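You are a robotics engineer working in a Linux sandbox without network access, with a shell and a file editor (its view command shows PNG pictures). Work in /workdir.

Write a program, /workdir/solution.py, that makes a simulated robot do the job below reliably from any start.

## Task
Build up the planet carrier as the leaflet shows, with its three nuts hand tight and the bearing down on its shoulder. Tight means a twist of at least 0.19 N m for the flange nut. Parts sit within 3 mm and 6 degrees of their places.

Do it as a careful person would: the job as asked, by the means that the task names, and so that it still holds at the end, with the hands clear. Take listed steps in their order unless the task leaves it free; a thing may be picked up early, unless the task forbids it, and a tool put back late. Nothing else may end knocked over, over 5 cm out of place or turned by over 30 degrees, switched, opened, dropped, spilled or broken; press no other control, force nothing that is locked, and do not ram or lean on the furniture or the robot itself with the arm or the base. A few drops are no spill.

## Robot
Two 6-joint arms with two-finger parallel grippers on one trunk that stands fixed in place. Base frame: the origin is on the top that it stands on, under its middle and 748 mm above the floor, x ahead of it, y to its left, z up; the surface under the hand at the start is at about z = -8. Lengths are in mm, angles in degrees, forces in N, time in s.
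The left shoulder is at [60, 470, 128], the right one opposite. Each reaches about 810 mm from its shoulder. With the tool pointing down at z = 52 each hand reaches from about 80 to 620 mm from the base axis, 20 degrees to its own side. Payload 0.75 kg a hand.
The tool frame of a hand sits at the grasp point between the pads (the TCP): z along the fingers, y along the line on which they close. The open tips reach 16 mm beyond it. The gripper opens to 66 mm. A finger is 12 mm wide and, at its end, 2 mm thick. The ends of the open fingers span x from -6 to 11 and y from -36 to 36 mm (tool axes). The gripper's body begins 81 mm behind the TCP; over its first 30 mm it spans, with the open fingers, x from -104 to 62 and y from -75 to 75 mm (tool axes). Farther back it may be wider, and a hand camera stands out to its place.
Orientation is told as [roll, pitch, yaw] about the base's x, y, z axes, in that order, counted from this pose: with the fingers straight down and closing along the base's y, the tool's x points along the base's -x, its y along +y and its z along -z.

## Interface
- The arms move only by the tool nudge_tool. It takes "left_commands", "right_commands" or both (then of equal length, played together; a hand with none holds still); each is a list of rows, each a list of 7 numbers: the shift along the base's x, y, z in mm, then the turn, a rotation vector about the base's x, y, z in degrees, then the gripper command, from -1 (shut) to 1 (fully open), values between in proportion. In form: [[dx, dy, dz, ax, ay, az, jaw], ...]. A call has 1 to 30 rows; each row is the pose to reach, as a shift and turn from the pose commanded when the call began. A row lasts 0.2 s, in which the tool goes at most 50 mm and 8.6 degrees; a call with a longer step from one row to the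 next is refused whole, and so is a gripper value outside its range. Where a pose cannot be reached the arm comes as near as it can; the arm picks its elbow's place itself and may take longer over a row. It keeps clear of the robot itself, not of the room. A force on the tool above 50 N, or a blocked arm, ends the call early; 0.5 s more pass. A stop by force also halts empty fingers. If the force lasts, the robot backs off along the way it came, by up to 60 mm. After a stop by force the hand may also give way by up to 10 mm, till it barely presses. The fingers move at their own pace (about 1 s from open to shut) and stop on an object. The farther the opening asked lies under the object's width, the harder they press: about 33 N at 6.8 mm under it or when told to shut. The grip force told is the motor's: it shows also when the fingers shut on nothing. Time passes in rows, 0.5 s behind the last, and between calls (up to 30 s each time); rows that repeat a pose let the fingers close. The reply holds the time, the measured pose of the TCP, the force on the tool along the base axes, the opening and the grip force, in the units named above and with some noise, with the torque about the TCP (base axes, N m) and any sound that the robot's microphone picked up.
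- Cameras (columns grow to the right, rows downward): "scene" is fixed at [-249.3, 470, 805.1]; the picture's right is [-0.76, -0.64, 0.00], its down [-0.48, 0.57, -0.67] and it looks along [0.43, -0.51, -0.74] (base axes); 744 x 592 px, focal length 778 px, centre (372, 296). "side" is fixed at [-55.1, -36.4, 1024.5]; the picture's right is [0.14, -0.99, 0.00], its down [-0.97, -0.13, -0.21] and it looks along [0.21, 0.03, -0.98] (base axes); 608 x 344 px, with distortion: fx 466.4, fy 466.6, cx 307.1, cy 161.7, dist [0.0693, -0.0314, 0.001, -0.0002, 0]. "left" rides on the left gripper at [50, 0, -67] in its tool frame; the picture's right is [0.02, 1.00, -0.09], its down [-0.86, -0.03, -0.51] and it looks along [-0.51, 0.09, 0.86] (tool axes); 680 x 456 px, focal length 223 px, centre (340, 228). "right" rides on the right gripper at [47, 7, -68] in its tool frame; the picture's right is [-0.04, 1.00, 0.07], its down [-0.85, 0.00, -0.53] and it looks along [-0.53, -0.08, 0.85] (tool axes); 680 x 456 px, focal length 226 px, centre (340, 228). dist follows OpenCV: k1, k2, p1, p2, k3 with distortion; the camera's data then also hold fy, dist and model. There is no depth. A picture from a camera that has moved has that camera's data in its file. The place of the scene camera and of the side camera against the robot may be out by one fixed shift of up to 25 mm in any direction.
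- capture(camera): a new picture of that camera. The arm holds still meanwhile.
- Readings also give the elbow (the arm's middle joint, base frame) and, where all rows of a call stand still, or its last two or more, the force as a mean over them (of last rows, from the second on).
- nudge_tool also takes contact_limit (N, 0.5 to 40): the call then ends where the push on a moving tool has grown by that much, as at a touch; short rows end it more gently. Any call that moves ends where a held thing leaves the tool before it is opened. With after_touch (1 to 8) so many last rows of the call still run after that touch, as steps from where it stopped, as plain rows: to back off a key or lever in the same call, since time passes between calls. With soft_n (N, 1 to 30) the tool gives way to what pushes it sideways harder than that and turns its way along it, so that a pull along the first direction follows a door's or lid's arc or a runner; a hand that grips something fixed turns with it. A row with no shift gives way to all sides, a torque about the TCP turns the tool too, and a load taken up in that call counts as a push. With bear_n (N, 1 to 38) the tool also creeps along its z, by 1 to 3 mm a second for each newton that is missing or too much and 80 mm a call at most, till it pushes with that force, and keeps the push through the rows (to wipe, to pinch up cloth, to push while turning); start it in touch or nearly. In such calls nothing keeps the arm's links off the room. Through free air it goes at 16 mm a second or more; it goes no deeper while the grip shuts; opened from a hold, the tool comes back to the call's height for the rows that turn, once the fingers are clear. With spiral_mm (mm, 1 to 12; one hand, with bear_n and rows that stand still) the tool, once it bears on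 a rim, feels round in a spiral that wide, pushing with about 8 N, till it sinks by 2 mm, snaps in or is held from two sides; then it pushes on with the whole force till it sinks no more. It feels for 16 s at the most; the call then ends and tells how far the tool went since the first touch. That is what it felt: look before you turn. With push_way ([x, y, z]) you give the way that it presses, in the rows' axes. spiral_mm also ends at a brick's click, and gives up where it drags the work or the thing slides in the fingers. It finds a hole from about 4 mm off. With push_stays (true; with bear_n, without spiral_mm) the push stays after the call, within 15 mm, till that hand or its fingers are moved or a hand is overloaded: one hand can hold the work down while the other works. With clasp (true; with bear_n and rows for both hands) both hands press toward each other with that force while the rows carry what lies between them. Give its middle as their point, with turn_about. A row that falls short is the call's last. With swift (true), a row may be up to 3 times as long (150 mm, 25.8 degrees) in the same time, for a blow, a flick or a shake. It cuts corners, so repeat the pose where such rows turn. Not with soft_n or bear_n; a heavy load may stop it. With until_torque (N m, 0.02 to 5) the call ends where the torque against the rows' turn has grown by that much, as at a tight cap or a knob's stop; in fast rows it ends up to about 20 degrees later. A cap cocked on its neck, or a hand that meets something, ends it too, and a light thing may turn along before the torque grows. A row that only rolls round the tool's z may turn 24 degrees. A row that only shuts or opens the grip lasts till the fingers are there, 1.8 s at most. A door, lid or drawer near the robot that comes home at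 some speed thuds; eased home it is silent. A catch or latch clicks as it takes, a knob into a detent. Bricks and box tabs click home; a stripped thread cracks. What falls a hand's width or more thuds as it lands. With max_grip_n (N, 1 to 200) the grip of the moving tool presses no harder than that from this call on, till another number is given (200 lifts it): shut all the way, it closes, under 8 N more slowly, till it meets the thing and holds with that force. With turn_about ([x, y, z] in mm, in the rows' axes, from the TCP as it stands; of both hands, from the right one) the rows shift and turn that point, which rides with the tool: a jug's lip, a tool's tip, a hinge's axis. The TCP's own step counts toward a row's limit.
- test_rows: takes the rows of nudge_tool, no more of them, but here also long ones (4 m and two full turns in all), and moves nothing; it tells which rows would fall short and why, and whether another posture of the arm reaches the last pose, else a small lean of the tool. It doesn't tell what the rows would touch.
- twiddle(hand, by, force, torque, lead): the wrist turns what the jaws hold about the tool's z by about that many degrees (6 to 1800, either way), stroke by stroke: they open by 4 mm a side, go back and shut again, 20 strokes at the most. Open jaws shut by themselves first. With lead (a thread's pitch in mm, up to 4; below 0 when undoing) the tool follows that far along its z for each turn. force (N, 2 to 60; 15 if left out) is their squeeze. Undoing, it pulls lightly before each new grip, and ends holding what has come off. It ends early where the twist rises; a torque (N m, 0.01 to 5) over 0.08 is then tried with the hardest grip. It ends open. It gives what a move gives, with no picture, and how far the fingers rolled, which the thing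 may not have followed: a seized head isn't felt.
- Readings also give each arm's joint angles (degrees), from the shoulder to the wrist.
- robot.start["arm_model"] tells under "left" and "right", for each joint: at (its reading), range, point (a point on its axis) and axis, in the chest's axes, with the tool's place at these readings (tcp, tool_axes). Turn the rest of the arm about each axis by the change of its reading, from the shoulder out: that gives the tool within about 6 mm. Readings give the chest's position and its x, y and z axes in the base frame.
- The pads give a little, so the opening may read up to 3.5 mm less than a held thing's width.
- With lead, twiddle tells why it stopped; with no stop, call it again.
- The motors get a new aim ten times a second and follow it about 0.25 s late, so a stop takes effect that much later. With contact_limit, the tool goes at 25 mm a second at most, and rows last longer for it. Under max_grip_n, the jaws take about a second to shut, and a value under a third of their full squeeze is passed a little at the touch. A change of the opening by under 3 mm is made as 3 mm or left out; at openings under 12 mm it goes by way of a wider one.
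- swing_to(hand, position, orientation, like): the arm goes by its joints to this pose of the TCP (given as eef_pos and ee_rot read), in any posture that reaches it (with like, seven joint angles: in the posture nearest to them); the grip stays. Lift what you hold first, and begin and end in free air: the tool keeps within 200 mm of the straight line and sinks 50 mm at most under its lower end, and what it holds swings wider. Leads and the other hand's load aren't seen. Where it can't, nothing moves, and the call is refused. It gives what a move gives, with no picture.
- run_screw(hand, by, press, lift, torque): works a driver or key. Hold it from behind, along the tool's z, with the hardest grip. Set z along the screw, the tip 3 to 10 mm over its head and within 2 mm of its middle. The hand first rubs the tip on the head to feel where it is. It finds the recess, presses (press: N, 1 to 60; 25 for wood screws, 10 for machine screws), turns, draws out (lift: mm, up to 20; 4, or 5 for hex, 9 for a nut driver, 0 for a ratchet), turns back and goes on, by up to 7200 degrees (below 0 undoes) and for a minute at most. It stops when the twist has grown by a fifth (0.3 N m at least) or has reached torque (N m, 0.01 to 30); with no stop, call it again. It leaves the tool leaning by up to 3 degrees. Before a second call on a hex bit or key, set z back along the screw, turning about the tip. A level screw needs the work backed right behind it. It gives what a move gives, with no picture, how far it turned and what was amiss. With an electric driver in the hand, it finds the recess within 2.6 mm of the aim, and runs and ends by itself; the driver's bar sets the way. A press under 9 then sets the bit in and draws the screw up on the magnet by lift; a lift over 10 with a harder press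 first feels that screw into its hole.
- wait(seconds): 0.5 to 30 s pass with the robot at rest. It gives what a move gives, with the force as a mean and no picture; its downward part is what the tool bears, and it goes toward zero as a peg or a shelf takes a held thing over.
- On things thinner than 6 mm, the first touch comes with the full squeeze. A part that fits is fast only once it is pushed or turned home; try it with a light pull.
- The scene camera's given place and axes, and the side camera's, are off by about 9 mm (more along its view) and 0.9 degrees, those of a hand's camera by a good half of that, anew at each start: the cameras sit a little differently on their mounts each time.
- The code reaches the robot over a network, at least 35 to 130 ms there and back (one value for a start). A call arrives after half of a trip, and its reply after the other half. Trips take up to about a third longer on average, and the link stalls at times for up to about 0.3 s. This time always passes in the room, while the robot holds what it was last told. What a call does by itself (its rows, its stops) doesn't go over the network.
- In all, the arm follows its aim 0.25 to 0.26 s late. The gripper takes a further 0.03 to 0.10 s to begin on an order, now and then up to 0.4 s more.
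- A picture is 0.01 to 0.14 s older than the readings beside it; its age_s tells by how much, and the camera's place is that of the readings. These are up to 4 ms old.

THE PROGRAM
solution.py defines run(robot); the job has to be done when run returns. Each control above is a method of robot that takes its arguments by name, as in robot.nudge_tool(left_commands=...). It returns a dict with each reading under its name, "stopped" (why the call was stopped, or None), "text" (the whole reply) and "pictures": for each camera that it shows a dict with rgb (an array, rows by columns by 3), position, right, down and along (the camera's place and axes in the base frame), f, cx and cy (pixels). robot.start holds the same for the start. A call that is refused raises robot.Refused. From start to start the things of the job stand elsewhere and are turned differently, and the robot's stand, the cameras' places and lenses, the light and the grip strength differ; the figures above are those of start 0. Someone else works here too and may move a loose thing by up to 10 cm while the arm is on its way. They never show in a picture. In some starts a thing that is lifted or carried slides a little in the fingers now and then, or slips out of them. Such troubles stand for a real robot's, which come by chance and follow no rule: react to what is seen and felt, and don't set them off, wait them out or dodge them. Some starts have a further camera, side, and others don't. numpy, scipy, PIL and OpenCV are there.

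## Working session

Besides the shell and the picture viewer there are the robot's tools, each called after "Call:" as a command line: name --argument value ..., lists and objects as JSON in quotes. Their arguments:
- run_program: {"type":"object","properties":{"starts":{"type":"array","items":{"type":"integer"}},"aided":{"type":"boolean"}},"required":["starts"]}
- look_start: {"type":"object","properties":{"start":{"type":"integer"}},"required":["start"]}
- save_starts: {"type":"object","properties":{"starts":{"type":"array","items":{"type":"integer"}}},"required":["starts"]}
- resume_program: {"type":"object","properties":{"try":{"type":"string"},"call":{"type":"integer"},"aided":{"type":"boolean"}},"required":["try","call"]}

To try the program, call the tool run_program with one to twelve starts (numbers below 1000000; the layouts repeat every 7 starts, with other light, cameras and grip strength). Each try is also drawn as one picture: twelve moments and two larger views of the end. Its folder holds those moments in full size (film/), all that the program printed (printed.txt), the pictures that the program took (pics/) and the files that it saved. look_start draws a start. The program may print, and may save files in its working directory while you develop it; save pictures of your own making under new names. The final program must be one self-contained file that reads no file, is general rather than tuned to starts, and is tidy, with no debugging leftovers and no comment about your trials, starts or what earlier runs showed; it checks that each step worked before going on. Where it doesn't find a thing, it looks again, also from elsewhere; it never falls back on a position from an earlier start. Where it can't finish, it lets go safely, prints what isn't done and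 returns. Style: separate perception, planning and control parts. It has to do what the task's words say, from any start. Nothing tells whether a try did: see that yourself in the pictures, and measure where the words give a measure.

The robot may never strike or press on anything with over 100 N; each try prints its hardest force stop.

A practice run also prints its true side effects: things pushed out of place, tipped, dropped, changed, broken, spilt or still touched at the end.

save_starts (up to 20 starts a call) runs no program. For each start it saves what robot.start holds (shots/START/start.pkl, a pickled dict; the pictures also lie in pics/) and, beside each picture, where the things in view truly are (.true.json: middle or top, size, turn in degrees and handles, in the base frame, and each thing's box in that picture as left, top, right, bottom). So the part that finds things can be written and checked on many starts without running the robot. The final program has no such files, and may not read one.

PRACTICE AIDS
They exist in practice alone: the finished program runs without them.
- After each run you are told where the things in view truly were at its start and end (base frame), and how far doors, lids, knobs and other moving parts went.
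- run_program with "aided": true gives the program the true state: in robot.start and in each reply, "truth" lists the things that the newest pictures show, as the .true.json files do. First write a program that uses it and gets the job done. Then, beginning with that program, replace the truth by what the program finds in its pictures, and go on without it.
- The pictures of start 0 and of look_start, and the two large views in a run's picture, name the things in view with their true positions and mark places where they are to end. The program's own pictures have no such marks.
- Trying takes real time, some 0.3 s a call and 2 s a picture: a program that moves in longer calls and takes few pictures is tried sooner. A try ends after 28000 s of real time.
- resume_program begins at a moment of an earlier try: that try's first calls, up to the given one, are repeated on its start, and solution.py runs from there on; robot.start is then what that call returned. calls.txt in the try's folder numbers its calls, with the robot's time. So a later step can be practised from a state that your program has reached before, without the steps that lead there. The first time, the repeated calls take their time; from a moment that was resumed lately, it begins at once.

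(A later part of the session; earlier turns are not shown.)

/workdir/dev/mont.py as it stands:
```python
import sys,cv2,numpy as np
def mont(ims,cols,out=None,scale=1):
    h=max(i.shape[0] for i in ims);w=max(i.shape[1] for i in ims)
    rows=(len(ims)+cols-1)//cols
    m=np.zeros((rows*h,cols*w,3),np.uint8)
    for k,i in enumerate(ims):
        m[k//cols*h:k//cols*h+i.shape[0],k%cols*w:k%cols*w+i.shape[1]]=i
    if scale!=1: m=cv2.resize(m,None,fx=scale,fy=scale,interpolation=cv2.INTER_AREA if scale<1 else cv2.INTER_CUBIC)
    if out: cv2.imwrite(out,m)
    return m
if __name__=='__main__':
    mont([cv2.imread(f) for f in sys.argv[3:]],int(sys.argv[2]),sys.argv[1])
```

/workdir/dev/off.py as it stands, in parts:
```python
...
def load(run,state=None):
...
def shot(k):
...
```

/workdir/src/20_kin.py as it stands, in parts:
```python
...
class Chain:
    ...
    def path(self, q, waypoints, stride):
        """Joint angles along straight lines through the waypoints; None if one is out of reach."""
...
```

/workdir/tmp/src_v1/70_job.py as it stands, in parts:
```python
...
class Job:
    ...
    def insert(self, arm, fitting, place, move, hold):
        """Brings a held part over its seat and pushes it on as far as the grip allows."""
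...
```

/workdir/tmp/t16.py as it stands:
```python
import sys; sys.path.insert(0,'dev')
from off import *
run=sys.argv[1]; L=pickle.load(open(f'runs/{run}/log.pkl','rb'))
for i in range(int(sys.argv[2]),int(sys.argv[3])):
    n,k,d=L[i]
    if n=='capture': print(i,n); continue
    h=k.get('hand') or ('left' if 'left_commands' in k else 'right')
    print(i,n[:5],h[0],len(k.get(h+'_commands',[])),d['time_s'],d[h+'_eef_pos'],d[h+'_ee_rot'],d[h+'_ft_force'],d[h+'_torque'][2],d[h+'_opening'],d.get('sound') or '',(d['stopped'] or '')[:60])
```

Call:
run_program --starts '[14,22,16,17,18,26,20]' --aided true

```text
start 14: the program ran to its end; ended at 1204 s after 927 calls; force stops 0; side effects: none; picture: runs/020_start14/film.png
truly, at the start (base frame, mm): planet pin middle [13.0, 131.0, 15.0], turned -48.0 degrees; flanged bush middle [65.0, 132.0, 6.0], turned -73.0 degrees; planet gear middle [268.0, 180.0, 4.0], turned -90.0 degrees; planet pin middle [25.0, 200.0, 15.0], turned -117.0 degrees; flanged bush middle [164.0, 147.0, 6.0], turned -113.0 degrees; planet gear middle [240.0, 276.0, 4.0], turned -117.0 degrees; planet pin middle [83.0, 243.0, 15.0], turned -98.0 degrees; flanged bush middle [142.0, 235.0, 6.0], turned -108.0 degrees; planet gear middle [272.0, 342.0, 4.0], turned -28.0 degrees; carrier cover middle [206.0, -212.0, 13.0], turned -66.0 degrees; blue-sealed bearing middle [185.0, -370.0, -1.0], turned -119.0 degrees; flange nut middle [17.0, -185.0, -1.0], turned -105.0 degrees; flange nut middle [71.0, -242.0, -1.0], turned -97.0 degrees; flange nut middle [68.0, -292.0, -1.0], turned -85.0 degrees; leaflet middle [485.0, 49.0, 129.0], turned -82.0 degrees; planet carrier middle [183.0, -40.0, 25.0], turned -130.0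 degrees
truly, at the end (base frame, mm): planet pin middle [141.0, -54.0, 18.0], turned 49.0 degrees; flanged bush middle [191.0, 4.0, 21.0], turned 57.0 degrees; planet gear middle [83.0, -131.0, 19.0], turned 60.0 degrees; planet pin middle [216.0, -68.0, 18.0], turned 137.0 degrees; flanged bush middle [216.0, -68.0, 21.0], turned -136.0 degrees; planet gear middle [240.0, 276.0, 4.0], turned -117.0 degrees; planet pin middle [191.0, 4.0, 18.0], turned 20.0 degrees; flanged bush middle [141.0, -54.0, 21.0], turned -116.0 degrees; planet gear middle [272.0, 342.0, 4.0], turned -28.0 degrees; carrier cover middle [206.0, -212.0, 13.0], turned -66.0 degrees; blue-sealed bearing middle [185.0, -370.0, -1.0], turned -119.0 degrees; flange nut middle [17.0, -185.0, -1.0], turned -105.0 degrees; flange nut middle [71.0, -242.0, -1.0], turned -97.0 degrees; flange nut middle [68.0, -292.0, -1.0], turned -85.0 degrees; planet carrier middle [183.0, -40.0, 25.0], turned -131.0 degrees; leaflet middle [485.0, 49.0, 129.0], turned -82.0 degrees
117 dev drop
144 help pin 90
279 dev drop
312 help pin 90
559 dev drop
586 help bush 104
728 dev drop
831 dev drop
858 help gear 90
911 help gear 90
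912 a move was refused: 1.0482 is not a number from -1 to 1
912 a move was refused: 1.0482 is not a number from -1 to 1
912 a move was refused: 1.0482 is not a number from -1 to 1
912 a move was refused: 1.0482 is not a number from -1 to 1
912 a move was refused: 1.0482 is not a number from -1 to 1
912 a move was refused: 1.0482 is not a number from -1 to 1
912 a move was refused: 1.0482 is not a number from -1 to 1
912 a move was refused: 1.0482 is not a number from -1 to 1
912 a move was refused: 1.0482 is not a number from -1 to 1
912 a move was refused: 1.0482 is not a number from -1 to 1
912 a move was refused: 1.0482 is not a number from -1 to 1
Stopped, because a move was refused: 1.0482 is not a number from -1 to 1. Not mounted: 1 x cover, 1 x bearing, 3 x gear, 3 x nut.
912 a move was refused: 1.0482 is not a number from -1 to 1
912 a move was refused: 1.0482 is not a number from -1 to 1
912 a move was refused: 1.0482 is not a number from -1 to 1
912 a move was refused: 1.0482 is not a number from -1 to 1
The hand could not be taken clear, because a move was refused: 1.0482 is not a number from -1 to 1.

start 22: the program ran to its end; ended at 2593 s after 1492 calls; force stops 0; side effects: none; picture: runs/020_start22/film.png
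truly, at the start (base frame, mm): planet pin middle [77.0, 27.0, 17.0], turned -42.0 degrees; flanged bush middle [149.0, 44.0, 8.0], turned -101.0 degrees; planet gear middle [273.0, 51.0, 7.0], turned -43.0 degrees; planet pin middle [197.0, 217.0, 17.0], turned -94.0 degrees; flanged bush middle [104.0, 110.0, 8.0], turned -68.0 degrees; planet gear middle [281.0, 183.0, 7.0], turned -81.0 degrees; planet pin middle [39.0, 90.0, 17.0], turned -62.0 degrees; flanged bush middle [7.0, 217.0, 8.0], turned -81.0 degrees; planet gear middle [178.0, 269.0, 7.0], turned -17.0 degrees; carrier cover middle [295.0, -251.0, 15.0], turned -59.0 degrees; blue-sealed bearing middle [216.0, -459.0, 2.0], turned -51.0 degrees; flange nut middle [54.0, -96.0, 2.0], turned -101.0 degrees; flange nut middle [33.0, -261.0, 2.0], turned -54.0 degrees; flange nut middle [120.0, -237.0, 2.0], turned -95.0 degrees; planet carrier middle [230.0, -57.0, 25.0], turned -105.0 degrees; leaflet middle [522.0, -101.0, 127.0], turned -92.0 degrees
truly, at the end (base frame, mm): planet pin middle [201.0, -90.0, 18.0], turned 135.0 degrees; flanged bush middle [268.0, -78.0, 21.0], turned -165.0 degrees; planet gear middle [377.0, 150.0, 20.0], turned -136.0 degrees; planet pin middle [268.0, -78.0, 18.0], turned 25.0 degrees; flanged bush middle [224.0, -27.0, 21.0], turned -175.0 degrees; planet gear middle [281.0, 183.0, 7.0], turned -81.0 degrees; planet pin middle [224.0, -27.0, 18.0], turned -122.0 degrees; flanged bush middle [201.0, -90.0, 21.0], turned -97.0 degrees; planet gear middle [178.0, 269.0, 7.0], turned -17.0 degrees; carrier cover middle [295.0, -251.0, 15.0], turned -59.0 degrees; blue-sealed bearing middle [216.0, -459.0, 2.0], turned -51.0 degrees; flange nut middle [54.0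, -96.0, 2.0], turned -101.0 degrees; flange nut middle [33.0, -261.0, 2.0], turned -54.0 degrees; flange nut middle [120.0, -237.0, 2.0], turned -95.0 degrees; planet carrier middle [231.0, -65.0, 25.0], turned -110.0 degrees; leaflet middle [522.0, -101.0, 127.0], turned -92.0 degrees
137 help pin 0
205 dev drop
283 help pin 0
356 dev drop
383 help pin 90
508 dev drop
609 dev drop
639 help bush 104
762 the bush is gone
803 dev drop
832 help bush 104
958 dev drop
1026 help gear 90
1029 the arm fell short of a pose
1039 the arm fell short of a pose
1115 help gear 90
1118 the arm fell short of a pose
1128 the arm fell short of a pose
1199 help gear 90
1204 the arm fell short of a pose
1206 the arm fell short of a pose
1275 help gear 90
1278 the arm fell short of a pose
1306 the arm fell short of a pose
1320 a move was refused: row 11 steps farther than a row can; nothing moved
Stopped, because a gear is nowhere to be seen. Not mounted: 1 x cover, 1 x bearing, 3 x gear, 3 x nut.

start 16: the program ran to its end; ended at 10 s after 6 calls; force stops 0; side effects: planets leaflet is still touched; picture: runs/020_start16/film.png
truly, at the start (base frame, mm): planet pin middle [41.0, 150.0, 15.0], turned -67.0 degrees; flanged bush middle [128.0, 170.0, 5.0], turned -100.0 degrees; planet gear middle [232.0, 158.0, 4.0], turned -69.0 degrees; planet pin middle [62.0, 198.0, 15.0], turned -106.0 degrees; flanged bush middle [113.0, 236.0, 5.0], turned -108.0 degrees; planet gear middle [170.0, 266.0, 4.0], turned -87.0 degrees; planet pin middle [2.0, 231.0, 15.0], turned -112.0 degrees; flanged bush middle [92.0, 291.0, 5.0], turned -117.0 degrees; planet gear middle [250.0, 384.0, 4.0], turned -37.0 degrees; carrier cover middle [205.0, -234.0, 13.0],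 turned -73.0 degrees; blue-sealed bearing middle [271.0, -346.0, -1.0], turned -78.0 degrees; flange nut middle [8.0, -83.0, -1.0], turned -34.0 degrees; flange nut middle [24.0, -221.0, -1.0], turned -81.0 degrees; flange nut middle [76.0, -305.0, -1.0], turned -127.0 degrees; planet carrier middle [218.0, -6.0, 24.0], turned -99.0 degrees; leaflet middle [417.0, 145.0, 117.0], turned -72.0 degrees
truly, at the end (base frame, mm): planet pin middle [41.0, 150.0, 15.0], turned -67.0 degrees; flanged bush middle [61.0, 47.0, 5.0], turned -156.0 degrees; planet gear middle [88.0, -45.0, 4.0], turned -87.0 degrees; planet pin middle [62.0, 198.0, 15.0], turned -106.0 degrees; flanged bush middle [111.0, 236.0, 5.0], turned -110.0 degrees; planet gear middle [125.0, 292.0, 4.0], turned -94.0 degrees; planet pin middle [2.0, 231.0, 15.0], turned -112.0 degrees; flanged bush middle [85.0, 292.0, 5.0], turned -115.0 degrees; planet gear middle [250.0, 384.0, 4.0], turned -37.0 degrees; carrier cover middle [198.0, -310.0, 13.0], turned -81.0 degrees; blue-sealed bearing middle [276.0, -351.0, -1.0], turned -76.0 degrees; flange nut middle [8.0, -83.0, -1.0], turned -34.0 degrees; flange nut middle [24.0, -221.0, -1.0], turned -81.0 degrees; flange nut middle [76.0, -305.0, -1.0], turned -127.0 degrees; leaflet middle [310.0, -5.0, 122.0], turned 18.0 degrees; planet carrier middle [243.0, -186.0, 24.0], turned -106.0 degrees
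dLocalError: cannot access local variable 'count' where it is not associated with a value

start 17: the program ran to its end; ended at 2785 s after 2103 calls; force stops 0; side effects: none; picture: runs/020_start17/film.png
truly, at the start (base frame, mm): planet pin middle [206.0, 202.0, 16.0], turned -106.0 degrees; flanged bush middle [77.0, 130.0, 7.0], turned -111.0 degrees; planet gear middle [242.0, 130.0, 6.0], turned -89.0 degrees; planet pin middle [38.0, 158.0, 16.0], turned -100.0 degrees; flanged bush middle [118.0, 213.0, 7.0], turned -64.0 degrees; planet gear middle [277.0, 230.0, 6.0], turned -96.0 degrees; planet pin middle [87.0, 299.0, 16.0], turned -85.0 degrees; flanged bush middle [315.0, 282.0, 7.0], turned -97.0 degrees; planet gear middle [236.0, 326.0, 6.0], turned -74.0 degrees; carrier cover middle [188.0, -174.0, 14.0], turned -88.0 degrees; blue-sealed bearing middle [209.0, -387.0, 1.0], turned -74.0 degrees; flange nut middle [53.0, -119.0, 2.0], turned -112.0 degrees; flange nut middle [-4.0, -199.0, 2.0], turned -67.0 degrees; flange nut middle [55.0, -308.0, 2.0], turned -83.0 degrees; leaflet middle [462.0, -23.0, 136.0], turned -80.0 degrees; planet carrier middle [201.0, -19.0, 24.0], turned -67.0 degrees
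truly, at the end (base frame, mm): planet pin middle [254.0, -34.0, 18.0], turned -170.0 degrees; flanged bush middle [254.0, -34.0, 20.0], turned -178.0 degrees; planet gear middle [253.0, -34.0, 22.0], turned -126.0 degrees; planet pin middle [221.0, 24.0, 18.0], turned 102.0 degrees; flanged bush middle [221.0, 24.0, 20.0], turned -146.0 degrees; planet gear middle [221.0, 24.0, 22.0], turned 108.0 degrees; planet pin middle [187.0, -33.0, 18.0], turned 3.0 degrees; flanged bush middle [187.0, -33.0, 20.0], turned -154.0 degrees; planet gear middle [188.0, -33.0, 22.0], turned -99.0 degrees; carrier cover middle [220.0, -14.0, 51.0], turned -120.0 degrees; blue-sealed bearing middle [209.0, -387.0, 1.0], turned -74.0 degrees; flange nut middle [263.0, 10.0, 45.0], turned 93.0 degrees; flange nut middle [179.0, 10.0, 45.0], turned 50.0 degrees; flange nut middle [220.0, -63.0, 45.0], turned 169.0 degrees; planet carrier middle [221.0, -14.0, 24.0], turned -121.0 degrees; leaflet middle [462.0, -23.0, 136.0], turned -80.0 degrees
161 dev drop
186 help pin 90
314 dev drop
335 help pin 90
572 dev drop
600 help bush 104
650 help bush 104
774 dev drop
860 retry gear
tamp gear 15.2
942 dev drop
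tamp gear 15.0
tamp gear 11.7
1183 dev drop
1222 help cover 21
1362 dev drop
twist 0.3
1548 dev drop
twist 0.33
1806 the carrier has moved
twist 0.29
1866 the arm fell short of a pose
1880 the arm fell short of a pose
1894 the arm fell short of a pose
1908 the arm fell short of a pose
1921 the arm fell short of a pose
1974 the arm fell short of a pose
2027 the arm fell short of a pose
2041 the arm fell short of a pose
2056 the arm fell short of a pose
2071 the arm fell short of a pose
2085 the arm fell short of a pose
2101 the arm fell short of a pose
Stopped, because the arm fell short of a pose. Not mounted: 1 x bearing.

start 18: the program ran to its end; ended at 2887 s after 2013 calls; force stops 0; side effects: none; picture: runs/020_start18/film.png
truly, at the start (base frame, mm): planet pin middle [59.0, 129.0, 11.0], turned -76.0 degrees; flanged bush middle [20.0, 106.0, 3.0], turned -58.0 degrees; planet gear middle [215.0, 135.0, 1.0], turned -67.0 degrees; planet pin middle [66.0, 188.0, 11.0], turned -100.0 degrees; flanged bush middle [166.0, 206.0, 3.0], turned -52.0 degrees; planet gear middle [272.0, 273.0, 1.0], turned -101.0 degrees; planet pin middle [73.0, 260.0, 11.0], turned -92.0 degrees; flanged bush middle [108.0, 300.0, 3.0], turned -80.0 degrees; planet gear middle [180.0, 371.0, 1.0], turned -130.0 degrees; carrier cover middle [207.0, -210.0, 9.0], turned -81.0 degrees; blue-sealed bearing middle [316.0, -318.0, -3.0], turned -51.0 degrees; flange nut middle [132.0, -88.0, -3.0], turned -97.0 degrees; flange nut middle [21.0, -229.0, -3.0], turned -48.0 degrees; flange nut middle [56.0, -206.0, -3.0], turned -44.0 degrees; leaflet middle [457.0, 44.0, 132.0], turned -98.0 degrees; planet carrier middle [223.0, -6.0, 20.0], turned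 -132.0 degrees
truly, at the end (base frame, mm): planet pin middle [248.0, -53.0, 13.0], turned 51.0 degrees; flanged bush middle [190.0, -17.0, 16.0], turned 139.0 degrees; planet gear middle [247.0, -53.0, 18.0], turned 92.0 degrees; planet pin middle [250.0, 15.0, 13.0], turned 84.0 degrees; flanged bush middle [248.0, -53.0, 16.0], turned -124.0 degrees; planet gear middle [250.0, 15.0, 18.0], turned -79.0 degrees; planet pin middle [190.0, -17.0, 13.0], turned -114.0 degrees; flanged bush middle [250.0, 15.0, 16.0], turned -50.0 degrees; planet gear middle [190.0, -17.0, 18.0], turned 172.0 degrees; carrier cover middle [229.0, -18.0, 48.0], turned -152.0 degrees; blue-sealed bearing middle [229.0, -18.0, 56.0], turned -44.0 degrees; flange nut middle [279.0, -20.0, 41.0], turned 12.0 degrees; flange nut middle [203.0, -61.0, 41.0], turned 76.0 degrees; flange nut middle [206.0, 25.0, 41.0], turned 74.0 degrees; planet carrier middle [229.0, -18.0, 20.0], turned -152.0 degrees; leaflet middle [525.0, 54.0, 132.0], turned -84.0 degrees
110 dev drop
131 help pin 90
203 the carrier has moved
332 dev drop
359 help pin 90
585 dev drop
658 help bush 0
732 dev drop
839 dev drop
866 help gear 85
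869 the gear is gone
889 help gear 84
892 the gear is gone
932 help gear 85
935 the gear is gone
954 help gear 94
958 the gear is gone
tamp gear 17.6
1140 dev drop
1170 the gear is gone
tamp gear 9.6
tamp gear 14.5
1454 dev drop
twist 0.32
1636 dev drop
twist 0.32
1807 dev drop
twist 0.3
tamp bearing 9.1
The carrier is built up.

start 26: the program ran to its end; ended at 1696 s after 1262 calls; force stops 0; side effects: none; picture: runs/020_start26/film.png
truly, at the start (base frame, mm): planet pin middle [74.0, 164.0, 16.0], turned -116.0 degrees; flanged bush middle [226.0, 139.0, 6.0], turned -114.0 degrees; planet gear middle [300.0, 132.0, 5.0], turned -80.0 degrees; planet pin middle [74.0, 220.0, 16.0], turned -96.0 degrees; flanged bush middle [0.0, 213.0, 6.0], turned -68.0 degrees; planet gear middle [299.0, 252.0, 5.0], turned -86.0 degrees; planet pin middle [177.0, 230.0, 16.0], turned -98.0 degrees; flanged bush middle [74.0, 314.0, 6.0], turned -44.0 degrees; planet gear middle [178.0, 384.0, 5.0], turned -71.0 degrees; carrier cover middle [262.0, -213.0, 14.0], turned -49.0 degrees; blue-sealed bearing middle [319.0, -336.0, 0.0], turned -115.0 degrees; flange nut middle [85.0, -39.0, 0.0], turned -84.0 degrees; flange nut middle [29.0, -179.0, 0.0], turned -86.0 degrees; flange nut middle [40.0, -224.0, 0.0], turned -92.0 degrees; leaflet middle [492.0, 93.0, 126.0], turned -81.0 degrees; planet carrier middle [213.0, 14.0, 25.0], turned -95.0 degrees
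truly, at the end (base frame, mm): planet pin middle [195.0, 55.0, 18.0], turned -42.0 degrees; flanged bush middle [256.0, 12.0, 21.0], turned -131.0 degrees; planet gear middle [255.0, 12.0, 23.0], turned -75.0 degrees; planet pin middle [188.0, -19.0, 18.0], turned -63.0 degrees; flanged bush middle [195.0, 55.0, 21.0], turned -128.0 degrees; planet gear middle [195.0, 55.0, 23.0], turned 13.0 degrees; planet pin middle [255.0, 12.0, 18.0], turned -113.0 degrees; flanged bush middle [188.0, -19.0, 21.0], turned -17.0 degrees; planet gear middle [188.0, -19.0, 23.0], turned -49.0 degrees; carrier cover middle [213.0, 17.0, 55.0], turned 24.0 degrees; blue-sealed bearing middle [319.0, -336.0, 0.0], turned -115.0 degrees; flange nut middle [159.0, 21.0, 48.0], turned -17.0 degrees; flange nut middle [184.0, -60.0, 4.0], turned -55.0 degrees; flange nut middle [244.0, 60.0, 48.0], turned 43.0 degrees; planet carrier middle [213.0, 16.0, 25.0], turned -96.0 degrees; leaflet middle [492.0, 93.0, 126.0], turned -81.0 degrees
166 dev drop
213 help pin 90
415 the bush is gone
631 dev drop
731 dev drop
877 help nut 0
twist 0.4
1059 dev drop
1089 help nut 0
twist 0.38
Stopped, because no hand can bring a nut to its seat. Not mounted: 1 x bearing, 1 x nut.

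start 20: the program ran to its end; ended at 2537 s after 1901 calls; force stops 0; side effects: none; picture: runs/020_start20/film.png
truly, at the start (base frame, mm): planet pin middle [72.0, 182.0, 16.0], turned -97.0 degrees; flanged bush middle [188.0, 120.0, 6.0], turned -78.0 degrees; planet gear middle [270.0, 146.0, 5.0], turned -85.0 degrees; planet pin middle [18.0, 145.0, 16.0], turned -72.0 degrees; flanged bush middle [126.0, 262.0, 6.0], turned -107.0 degrees; planet gear middle [270.0, 254.0, 5.0], turned -109.0 degrees; planet pin middle [93.0, 219.0, 16.0], turned -135.0 degrees; flanged bush middle [112.0, 324.0, 6.0], turned -75.0 degrees; planet gear middle [319.0, 343.0, 5.0], turned -48.0 degrees; carrier cover middle [248.0, -206.0, 14.0], turned -89.0 degrees; blue-sealed bearing middle [191.0, -341.0, 0.0], turned -95.0 degrees; flange nut middle [73.0, -130.0, 1.0], turned -95.0 degrees; flange nut middle [23.0, -129.0, 1.0], turned -123.0 degrees; flange nut middle [23.0, -180.0, 1.0], turned -128.0 degrees; leaflet middle [453.0, 61.0, 135.0], turned -93.0 degrees; planet carrier middle [175.0, -30.0, 24.0], turned -74.0 degrees
truly, at the end (base frame, mm): planet pin middle [213.0, -23.0, 18.0], turned 118.0 degrees; flanged bush middle [213.0, -23.0, 20.0], turned -79.0 degrees; planet gear middle [213.0, -23.0, 22.0], turned -102.0 degrees; planet pin middle [165.0, -74.0, 18.0], turned -111.0 degrees; flanged bush middle [145.0, -8.0, 20.0], turned -140.0 degrees; planet gear middle [145.0, -8.0, 22.0], turned 3.0 degrees; planet pin middle [145.0, -7.0, 18.0], turned -156.0 degrees; flanged bush middle [165.0, -74.0, 20.0], turned -39.0 degrees; planet gear middle [165.0, -74.0, 22.0], turned 98.0 degrees; carrier cover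 middle [175.0, -36.0, 53.0], turned -73.0 degrees; blue-sealed bearing middle [175.0, -36.0, 61.0], turned -59.0 degrees; flange nut middle [212.0, -70.0, 46.0], turned -84.0 degrees; flange nut middle [186.0, 15.0, 46.0], turned -71.0 degrees; flange nut middle [125.0, -50.0, 46.0], turned 94.0 degrees; planet carrier middle [174.0, -35.0, 24.0], turned -73.0 degrees; leaflet middle [453.0, 61.0, 135.0], turned -93.0 degrees
114 dev drop
143 help pin 90
194 help pin 90
377 dev drop
406 help pin 90
426 the arm stopped in row 7 (left hand): the held thing left the tool; th
448 help pin 90
497 help pin 90
tamp gear 17.5
885 dev drop
tamp gear 13.4
tamp gear 17.6
1076 dev drop
1189 dev drop
twist 0.31
1377 dev drop
twist 0.37
1534 help nut 0
1604 dev drop
1631 help nut 180
1679 help nut 101
twist 0.29
tamp bearing 0.1
The carrier is built up.
```

```bash
cd /workdir
python3 -B tmp/t16.py 020_start16 0 7 | cut -c1-200; tail -12 runs/020_start16/dbg.txt; python3 -B - <<'E'
import pickle
L=pickle.load(open('/workdir/runs/020_start16/log.pkl','rb'))
for n,k,d in L:
    if 'left_eef_pos' in d: print(n,k and (k.get('hand') or list(k)),d['time_s'],d['left_eef_pos'],d['left_ee_rot'],d['left_ft_force'],d['right_eef_pos'],d['right_ee_rot'],d['right_ft_force'],d.get('heard'),[ (e['centre'],e['yaw'],e['size']) for e in d.get('truth') or [] if e['name']=='leaflet'])
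E
```

```text
    return step(attempt > 0)
  File "solution.py", line 2182, in <lambda>
    persist(lambda again: lookout.get_bearings(), 3)
                          ~~~~~~~~~~~~~~~~~~~~^^
  File "solution.py", line 1837, in get_bearings
    self._calibrate(chain, views)
    ~~~~~~~~~~~~~~~^^^^^^^^^^^^^^
  File "solution.py", line 1866, in _calibrate
    P('calibrated', count + 1, len(views) - known, max(map(self.scene.misfit, views)), np.abs(chain.errors / chain.ERROR_SPREAD).max())  #dev
                    ^^^^^
UnboundLocalError: cannot access local variable 'count' where it is not associated with a value

start None 0.0 [442.4, 360.3, 205.5] [0.2, 1.2, -0.3] [0.7, 0.9, 0.2] [345.6, -61.6, 204.3] [-1.1, 0.8, 0.7] [0.0, 0.0, 1.1] None [([417.0, 145.0, 117.0], -72.0, [394.0, 181.0, 249.0])]
nudge_tool ['left_commands'] 2.4 [191.8, 291.1, 204.3] [-0.3, -0.7, -54.0] [3.2, -0.8, 1.8] [345.7, -61.2, 204.3] [-0.9, 0.7, 0.7] [1.7, 3.2, 2.2] None [([287.0, 115.0, 128.0], -31.0, [394.0, 181.0, 249.0])]
swing_to left 3.2 [190.5, 292.6, 199.7] [0.0, -0.1, -53.9] [1.8, 0.4, 2.2] [345.7, -61.2, 204.3] [-0.9, 0.7, 0.7] [1.9, 3.9, 1.2] None [([288.0, 116.0, 127.0], -30.0, [394.0, 181.0, 249.0])]
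nudge_tool ['right_commands'] 5.8 [190.7, 292.6, 199.3] [0.0, 0.1, -53.9] [0.2, -0.1, -0.5] [190.3, -290.9, 207.0] [1.2, 0.0, 53.7] [1.9, 2.6, 1.1] None [([289.0, 116.0, 127.0], -30.0, [394.0, 181.0, 249.0])]
swing_to right 6.6 [190.7, 292.6, 199.3] [0.0, 0.1, -53.9] [-0.4, 1.3, 1.1] [190.6, -292.5, 199.2] [0.2, 0.4, 54.2] [1.3, -0.5, 1.4] None [([289.0, 116.0, 127.0], -30.0, [394.0, 181.0, 249.0])]
nudge_tool ['left_commands'] 9.6 [190.5, 26.1, 159.9] [-0.1, 1.3, -73.3] [-2.2, 7.8, 0.1] [190.7, -293.2, 198.6] [0.1, 0.4, 54.0] [0.8, -0.7, 1.3] None [([310.0, -5.0, 122.0], 18.0, [394.0, 181.0, 249.0])]Traceback (most recent call last):
  File "/workdir/tmp/t16.py", line 7, in <module>
    h=k.get('hand') or ('left' if 'left_commands' in k else 'right')
      ^^^^^
AttributeError: 'NoneType' object has no attribute 'get'
```

View /workdir/runs/020_start16/film.png

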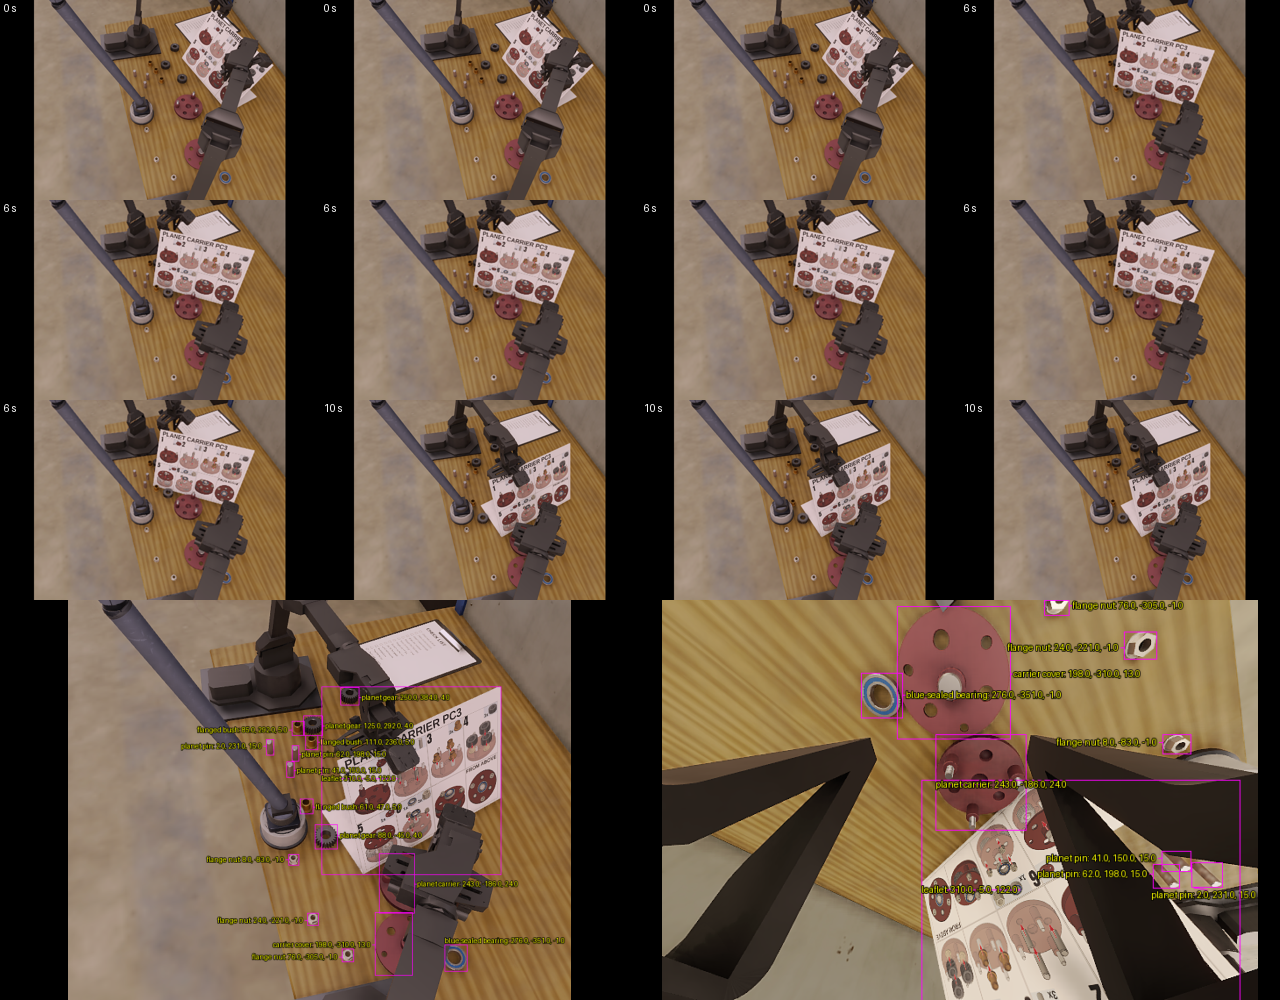

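Call:
save_starts --starts '[21,23,24,25,27,28,29,30,31,32,33,34,37,44,51,58,65,72,79,86]'

```text
shots/21: start.pkl, pics/000_scene.true.json, pics/000_right.true.json, pics/000_left.true.json, pics/000_side.true.json
shots/23: start.pkl, pics/000_scene.true.json, pics/000_right.true.json, pics/000_left.true.json, pics/000_side.true.json
shots/24: start.pkl, pics/000_scene.true.json, pics/000_right.true.json, pics/000_left.true.json, pics/000_side.true.json
shots/25: start.pkl, pics/000_scene.true.json, pics/000_right.true.json, pics/000_left.true.json, pics/000_side.true.json
shots/27: start.pkl, pics/000_scene.true.json, pics/000_right.true.json, pics/000_left.true.json, pics/000_side.true.json
shots/28: start.pkl, pics/000_scene.true.json, pics/000_right.true.json, pics/000_left.true.json, pics/000_side.true.json
shots/29: start.pkl, pics/000_scene.true.json, pics/000_right.true.json, pics/000_left.true.json, pics/000_side.true.json
shots/30: start.pkl, pics/000_scene.true.json, pics/000_right.true.json, pics/000_left.true.json, pics/000_side.true.json
shots/31: start.pkl, pics/000_scene.true.json, pics/000_right.true.json, pics/000_left.true.json, pics/000_side.true.json
shots/32: start.pkl, pics/000_scene.true.json, pics/000_right.true.json, pics/000_left.true.json, pics/000_side.true.json
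shots/33: start.pkl, pics/000_scene.true.json, pics/000_right.true.json, pics/000_left.true.json, pics/000_side.true.json
shots/34: start.pkl, pics/000_scene.true.json, pics/000_right.true.json, pics/000_left.true.json, pics/000_side.true.json
shots/37: start.pkl, pics/000_scene.true.json, pics/000_right.true.json, pics/000_left.true.json, pics/000_side.true.json
shots/44: start.pkl, pics/000_scene.true.json, pics/000_right.true.json, pics/000_left.true.json, pics/000_side.true.json
shots/51: start.pkl, pics/000_scene.true.json, pics/000_right.true.json, pics/000_left.true.json, pics/000_side.true.json
shots/58: start.pkl, pics/000_scene.true.json, pics/000_right.true.json, pics/000_left.true.json, pics/000_side.true.json
shots/65: start.pkl, pics/000_scene.true.json, pics/000_right.true.json, pics/000_left.true.json, pics/000_side.true.json
shots/72: start.pkl, pics/000_scene.true.json, pics/000_right.true.json, pics/000_left.true.json, pics/000_side.true.json
shots/79: start.pkl, pics/000_scene.true.json, pics/000_right.true.json, pics/000_left.true.json, pics/000_side.true.json
shots/86: start.pkl, pics/000_scene.true.json, pics/000_right.true.json, pics/000_left.true.json, pics/000_side.true.json
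```

```bash
cd /workdir && cat > tmp/t27.py <<'E'
import sys,os; sys.path.insert(0,'dev')
from off import *
ks=sorted((int(d) for d in os.listdir('shots')),key=lambda k:(k%7,k))
for k in ks:
    st,ch,S,T=shot(k); lf=[e for e in T.values() if e['name']=='leaflet'][0]
    print(k%7,k,np.round(st['left_eef_pos']).astype(int).tolist(),np.round(st['left_ee_rot'][2]),np.round(st['right_eef_pos']).astype(int).tolist(),np.round(st['right_ee_rot'][2]),np.int32(lf['centre']).tolist(),lf['yaw'],np.int32(lf['size']).tolist(),lf['foot_top_z'],'%.3f'%S.scale)
E
python3 -B tmp/t27.py
```

```text
0 0 [376, 181, 205] -0.0 [346, -60, 204] 0.0 [485, 49, 129] -82.0 [433, 198, 273] [-8.0, 266.0] 1.070
0 7 [296, 194, 282] -0.0 [344, -67, 204] 0.0 [485, 49, 129] -82.0 [433, 198, 273] [-8.0, 266.0] 1.070
0 14 [316, 158, 266] -0.0 [342, -78, 204] 1.0 [485, 49, 129] -82.0 [433, 198, 273] [-8.0, 266.0] 1.070
0 21 [375, 184, 206] -0.0 [335, -106, 205] 1.0 [485, 49, 129] -82.0 [433, 198, 273] [-8.0, 266.0] 1.070
0 28 [397, 291, 228] -0.0 [344, -70, 204] 0.0 [485, 49, 129] -82.0 [433, 198, 273] [-8.0, 266.0] 1.070
1 1 [287, 12, 207] -0.0 [388, -330, 236] 0.0 [522, -101, 127] -92.0 [416, 191, 262] [-4.0, 259.0] 0.942
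1 8 [347, 59, 207] -0.0 [376, -343, 230] 0.0 [522, -101, 127] -92.0 [416, 191, 262] [-4.0, 259.0] 0.942
1 15 [351, 30, 206] -0.0 [383, -326, 209] 0.0 [522, -101, 127] -92.0 [416, 191, 262] [-4.0, 259.0] 0.942
1 29 [349, 48, 207] -0.0 [268, -232, 322] 0.0 [522, -101, 127] -92.0 [416, 191, 262] [-4.0, 259.0] 0.942
2 2 [350, 227, 206] -0.0 [350, -34, 204] 1.0 [417, 145, 117] -72.0 [394, 181, 249] [-7.0, 242.0] 1.002
2 9 [384, 330, 245] -0.0 [349, -41, 203] 1.0 [417, 145, 117] -72.0 [394, 181, 249] [-7.0, 242.0] 1.002
2 16 [442, 360, 206] -0.0 [346, -62, 204] 1.0 [417, 145, 117] -72.0 [394, 181, 249] [-7.0, 242.0] 1.002
2 23 [320, 270, 270] -0.0 [285, -30, 204] 1.0 [417, 145, 117] -72.0 [394, 181, 249] [-7.0, 242.0] 1.002
2 30 [360, 212, 205] -0.0 [283, -47, 204] 1.0 [417, 145, 117] -72.0 [394, 181, 249] [-7.0, 242.0] 1.002
2 37 [279, 218, 314] -0.0 [347, -49, 204] 1.0 [417, 145, 117] -72.0 [394, 181, 249] [-7.0, 242.0] 1.002
2 44 [278, 220, 299] -0.0 [284, -41, 231] 1.0 [417, 145, 117] -72.0 [394, 181, 249] [-7.0, 242.0] 1.002
2 51 [301, 186, 243] -0.0 [284, -41, 239] 1.0 [417, 145, 117] -72.0 [394, 181, 249] [-7.0, 242.0] 1.002
2 58 [280, 216, 306] -0.0 [345, -65, 204] 1.0 [417, 145, 117] -72.0 [394, 181, 249] [-7.0, 242.0] 1.002
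2 65 [330, 257, 261] -0.0 [348, -43, 204] 1.0 [417, 145, 117] -72.0 [394, 181, 249] [-7.0, 242.0] 1.002
2 72 [324, 265, 258] -0.0 [347, -50, 204] 1.0 [417, 145, 117] -72.0 [394, 181, 249] [-7.0, 242.0] 1.002
2 79 [346, 234, 206] -0.0 [341, -81, 204] 1.0 [417, 145, 117] -72.0 [394, 181, 249] [-7.0, 242.0] 1.002
2 86 [350, 228, 206] -0.0 [284, -41, 260] 1.0 [417, 145, 117] -72.0 [394, 181, 249] [-7.0, 242.0] 1.002
3 3 [382, 426, 266] 0.0 [287, 5, 205] 0.0 [462, -23, 136] -80.0 [445, 204, 281] [-4.0, 277.0] 0.927
3 10 [375, 336, 230] 0.0 [286, -15, 205] 0.0 [462, -23, 136] -80.0 [445, 204, 281] [-4.0, 277.0] 0.927
3 17 [417, 381, 233] 0.0 [287, 10, 205] 0.0 [462, -23, 136] -80.0 [445, 204, 281] [-4.0, 277.0] 0.927
3 24 [373, 293, 246] 0.0 [348, -51, 205] 0.0 [462, -23, 136] -80.0 [445, 204, 281] [-4.0, 277.0] 0.927
3 31 [322, 268, 296] -0.0 [348, -50, 205] 0.0 [462, -23, 136] -80.0 [445, 204, 281] [-4.0, 277.0] 0.927
4 4 [284, 213, 292] -0.0 [281, -56, 247] 0.0 [457, 44, 132] -98.0 [449, 206, 283] [-9.0, 274.0] 0.950
4 11 [292, 202, 313] -0.0 [339, -87, 202] 0.0 [457, 44, 132] -98.0 [449, 206, 283] [-9.0, 274.0] 0.950
4 18 [294, 198, 293] -0.0 [339, -89, 201] 0.0 [457, 44, 132] -98.0 [449, 206, 283] [-9.0, 274.0] 0.950
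4 25 [355, 266, 225] -0.0 [346, -53, 201] 1.0 [457, 44, 132] -98.0 [449, 206, 283] [-9.0, 274.0] 0.950
4 32 [358, 215, 203] -0.0 [346, -53, 201] 1.0 [457, 44, 132] -98.0 [449, 206, 283] [-9.0, 274.0] 0.950
5 5 [273, 227, 304] 0.0 [285, -27, 228] 1.0 [492, 93, 126] -81.0 [420, 193, 265] [-7.0, 259.0] 1.040
5 12 [359, 356, 270] 0.0 [348, -43, 205] 1.0 [492, 93, 126] -81.0 [420, 193, 265] [-7.0, 259.0] 1.040
5 19 [444, 334, 206] 0.0 [283, -44, 244] 0.0 [492, 93, 126] -81.0 [420, 193, 265] [-7.0, 259.0] 1.040
5 33 [328, 261, 262] 0.0 [349, -28, 204] 0.0 [492, 93, 126] -81.0 [420, 193, 265] [-7.0, 259.0] 1.040
6 6 [289, 206, 293] -0.0 [282, -52, 205] 0.0 [453, 61, 135] -93.0 [445, 204, 281] [-6.0, 275.0] 0.980
6 13 [281, 217, 309] -0.0 [346, -58, 205] 0.0 [453, 61, 135] -93.0 [445, 204, 281] [-6.0, 275.0] 0.980
6 27 [419, 351, 207] -0.0 [346, -61, 205] 0.0 [453, 61, 135] -93.0 [445, 204, 281] [-6.0, 275.0] 0.980
6 34 [301, 291, 279] -0.0 [284, -38, 205] 0.0 [453, 61, 135] -93.0 [445, 204, 281] [-6.0, 275.0] 0.980
```

```bash
cd /workdir && cat > tmp/t28.py <<'E'
# when did things move?  t28.py run name
import pickle,sys,numpy as np
L=pickle.load(open(f'/workdir/runs/{sys.argv[1]}/log.pkl','rb')); last=None; thr=float(sys.argv[3]) if len(sys.argv)>3 else 1.5
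for i,(n,k,d) in enumerate(L):
    for e in d.get('truth') or []:
        if e['name'].split()[-1]==sys.argv[2]:
            c=np.r_[e['centre'],e['yaw']]
            if last is None or np.abs(c-last).max()>thr:
                r=next(x[2] for x in L[i::-1] if 'left_eef_pos' in x[2])
                print(i,n[:5],c.astype(int).tolist(),r['time_s'],'L',np.int32(r['left_eef_pos']+r['left_ee_rot']).tolist(),'R',np.int32(r['right_eef_pos']+r['right_ee_rot']).tolist()); last=c
E
for r in 14 17 18 20 22 26; do echo $r; python3 -B tmp/t28.py 020_start$r leaflet 0.5 | tail -n +2 | head; done
```

```text
14
17
18
913 nudge [467, 48, 132, -96] 1231.2 L [190, 298, 195, 0, 2, -55] R [391, -99, 154, 2, 9, 98]
915 nudge [471, 50, 132, -95] 1235.7 L [190, 298, 195, 0, 2, -55] R [311, 40, 91, 0, 8, 143]
941 nudge [475, 51, 132, -94] 1309.5 L [190, 298, 195, 0, 2, -55] R [405, -84, 152, 0, 8, 128]
943 nudge [476, 51, 132, -94] 1312.2 L [190, 298, 195, 0, 2, -55] R [334, -17, 92, 2, 9, 109]
951 nudge [483, 57, 132, -93] 1331.4 L [190, 298, 195, 0, 2, -55] R [370, -44, 91, 0, 8, 132]
956 nudge [487, 54, 132, -92] 1342.7 L [190, 298, 195, 0, 2, -55] R [395, -142, 94, 7, -5, -5]
957 nudge [511, 50, 132, -87] 1345.9 L [190, 298, 195, 0, 2, -55] R [420, -134, 79, 8, -20, -85]
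959 nudge [512, 50, 132, -87] 1347.7 L [190, 298, 195, 0, 2, -55] R [418, -137, 89, 7, -22, -85]
965 nudge [518, 53, 132, -86] 1361.8 L [190, 298, 195, 0, 2, -55] R [473, -143, 153, 0, 8, 118]
967 nudge [520, 53, 132, -85] 1364.4 L [190, 298, 195, 0, 2, -55] R [408, -63, 91, 2, 9, 100]
20
22
26
```

```bash
cd /workdir && cat > tmp/t29.py <<'E'
# track of things of a kind: t29.py run name a b
import pickle,sys,numpy as np
L=pickle.load(open(f'/workdir/runs/{sys.argv[1]}/log.pkl','rb')); seen=[]
for i,(n,k,d) in list(enumerate(L))[:int(sys.argv[4])]:
    for e in d.get('truth') or []:
        if e['name'].split()[-1]==sys.argv[2]:
            c=np.r_[e['centre'],e.get('tilt',0)]
            if not any(np.abs(c-s).max()<float(sys.argv[5] if len(sys.argv)>5 else 1.5) for s in seen):
                seen.append(c)
                r=next(x[2] for x in L[i::-1] if 'left_eef_pos' in x[2])
                if i>=int(sys.argv[3]): print(i,c.astype(int).tolist(),e['yaw'],r['time_s'],end=' | ')
print()
E
python3 -B tmp/t29.py 020_start18 gear 830 1060 3; echo; python3 -B tmp/t29.py 020_start22 gear 950 1490 3;echo;  python3 -B tmp/t29.py 020_start14 gear 825 920 3; grep -n "HELP\|FOUND\|truth\|FAIL\|follow gear" runs/020_start18/dbg.txt | sed -n '/FOUND 8[0-9][0-9]/,/FOUND 11/p' | cut -c1-150 | head -50
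```

```text
839 [309, 87, 1, 0] 166.0 1073.7 | 1056 [266, -32, 61, 2] 117.0 1555.0 | 1058 [267, -36, 60, 1] 117.0 1556.3 | 1059 [266, -35, 54, 1] 117.0 1557.3 | 

958 [309, 83, 20, 90] 44.0 1297.1 | 959 [375, 148, 20, 90] -136.0 1299.1 | 

831 [204, -32, 34, 91] -67.0 1041.1 | 881 [145, -86, 88, 88] -9.0 1139.5 | 882 [86, -138, 53, 89] 57.0 1142.2 | 884 [82, -137, 47, 90] 59.0 1143.3 | 885 [82, -137, 44, 90] 59.0 1144.2 | 886 [82, -136, 40, 90] 60.0 1145.2 | 888 [83, -136, 37, 90] 59.0 1147.1 | 890 [83, -135, 32, 90] 59.0 1149.1 | 891 [83, -135, 28, 90] 59.0 1150.1 | 892 [83, -134, 25, 90] 59.0 1151.0 | 893 [83, -134, 21, 90] 59.0 1152.0 | 897 [83, -131, 19, 90] 60.0 1156.2 | 
346:FOUND 866 gear [346.97 -46.85  16.05] 85
347:  truth [-38.  133.8 -15.1] 0
348:HELP 47.28341133075125 61.28341133075125 [7.686338502845202e-15, -23.999999999999993, -8.282296332742657] [0.0, 39.99999999999999, -160.0000000000
350:follow gear [-2.77  3.9   0.03] -0.0 0.16 0.16
351:FAILURE 869 the gear is gone
358:FOUND 889 gear [347.16 -47.72  13.59] 84
359:  truth [-38.2 134.7 -12.6] 0
360:HELP 47.28341133075125 61.28341133075125 [-5.432240421684463e-15, -31.999999999999993, -8.260655784487632] [0.0, 39.99999999999999, -160.000000000
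362:follow gear [0.09 0.46 0.02] 0.5 0.04 0.11
363:FAILURE 892 the gear is gone
380:FOUND 932 gear [361.29 -90.39  14.01] 85
381:  truth [-52.3 177.4 -13. ] 0
382:HELP 47.28341133075125 61.28341133075125 [-1.8762409363082397e-14, 24.000000000000004, 174.62394242536772] [0.0, -39.99999999999999, 19.9999999999
384:follow gear [-0.67 -0.7   0.01] 0.9 0.12 0.18
385:FAILURE 935 the gear is gone
393:FOUND 954 gear [ 425.67 -138.05   15.32] 94
394:  truth [-116.7  225.   -14.3] 0
395:HELP 47.28341133075125 61.28341133075125 [10.89292124177547, -23.61526561934987, -87.50969160138054] [0.0, 39.99999999999999, -160.00000000000003]
397:follow gear [ 0.14  0.33 -0.05] -0.7 0.03 0.05
398:FAILURE 958 the gear is gone
418:FOUND 1034 gear [307.67  83.43   1.09] 0
419:  truth [ 1.3  3.6 -0.1] 0
421:follow gear [-0.09  0.44  1.09] -0.0 0.75 0.75
422:follow gear [-0.08 -0.02 -0.21] -0.1 0.7 0.7
424:follow gear [-0.18  0.85 -0.17] -0.0 0.69 0.69
457:follow gear [-0.02  0.75  1.26] -0.1 0.76 0.76
458:follow gear [-0.07 -0.04 -0.26] -0.1 0.7 0.7
460:follow gear [-0.6   0.59  0.1 ] 0.1 0.69 0.69
462:FAILURE 1140 dev drop
470:FOUND 1167 gear [248.79  92.89   1.59] 0
```

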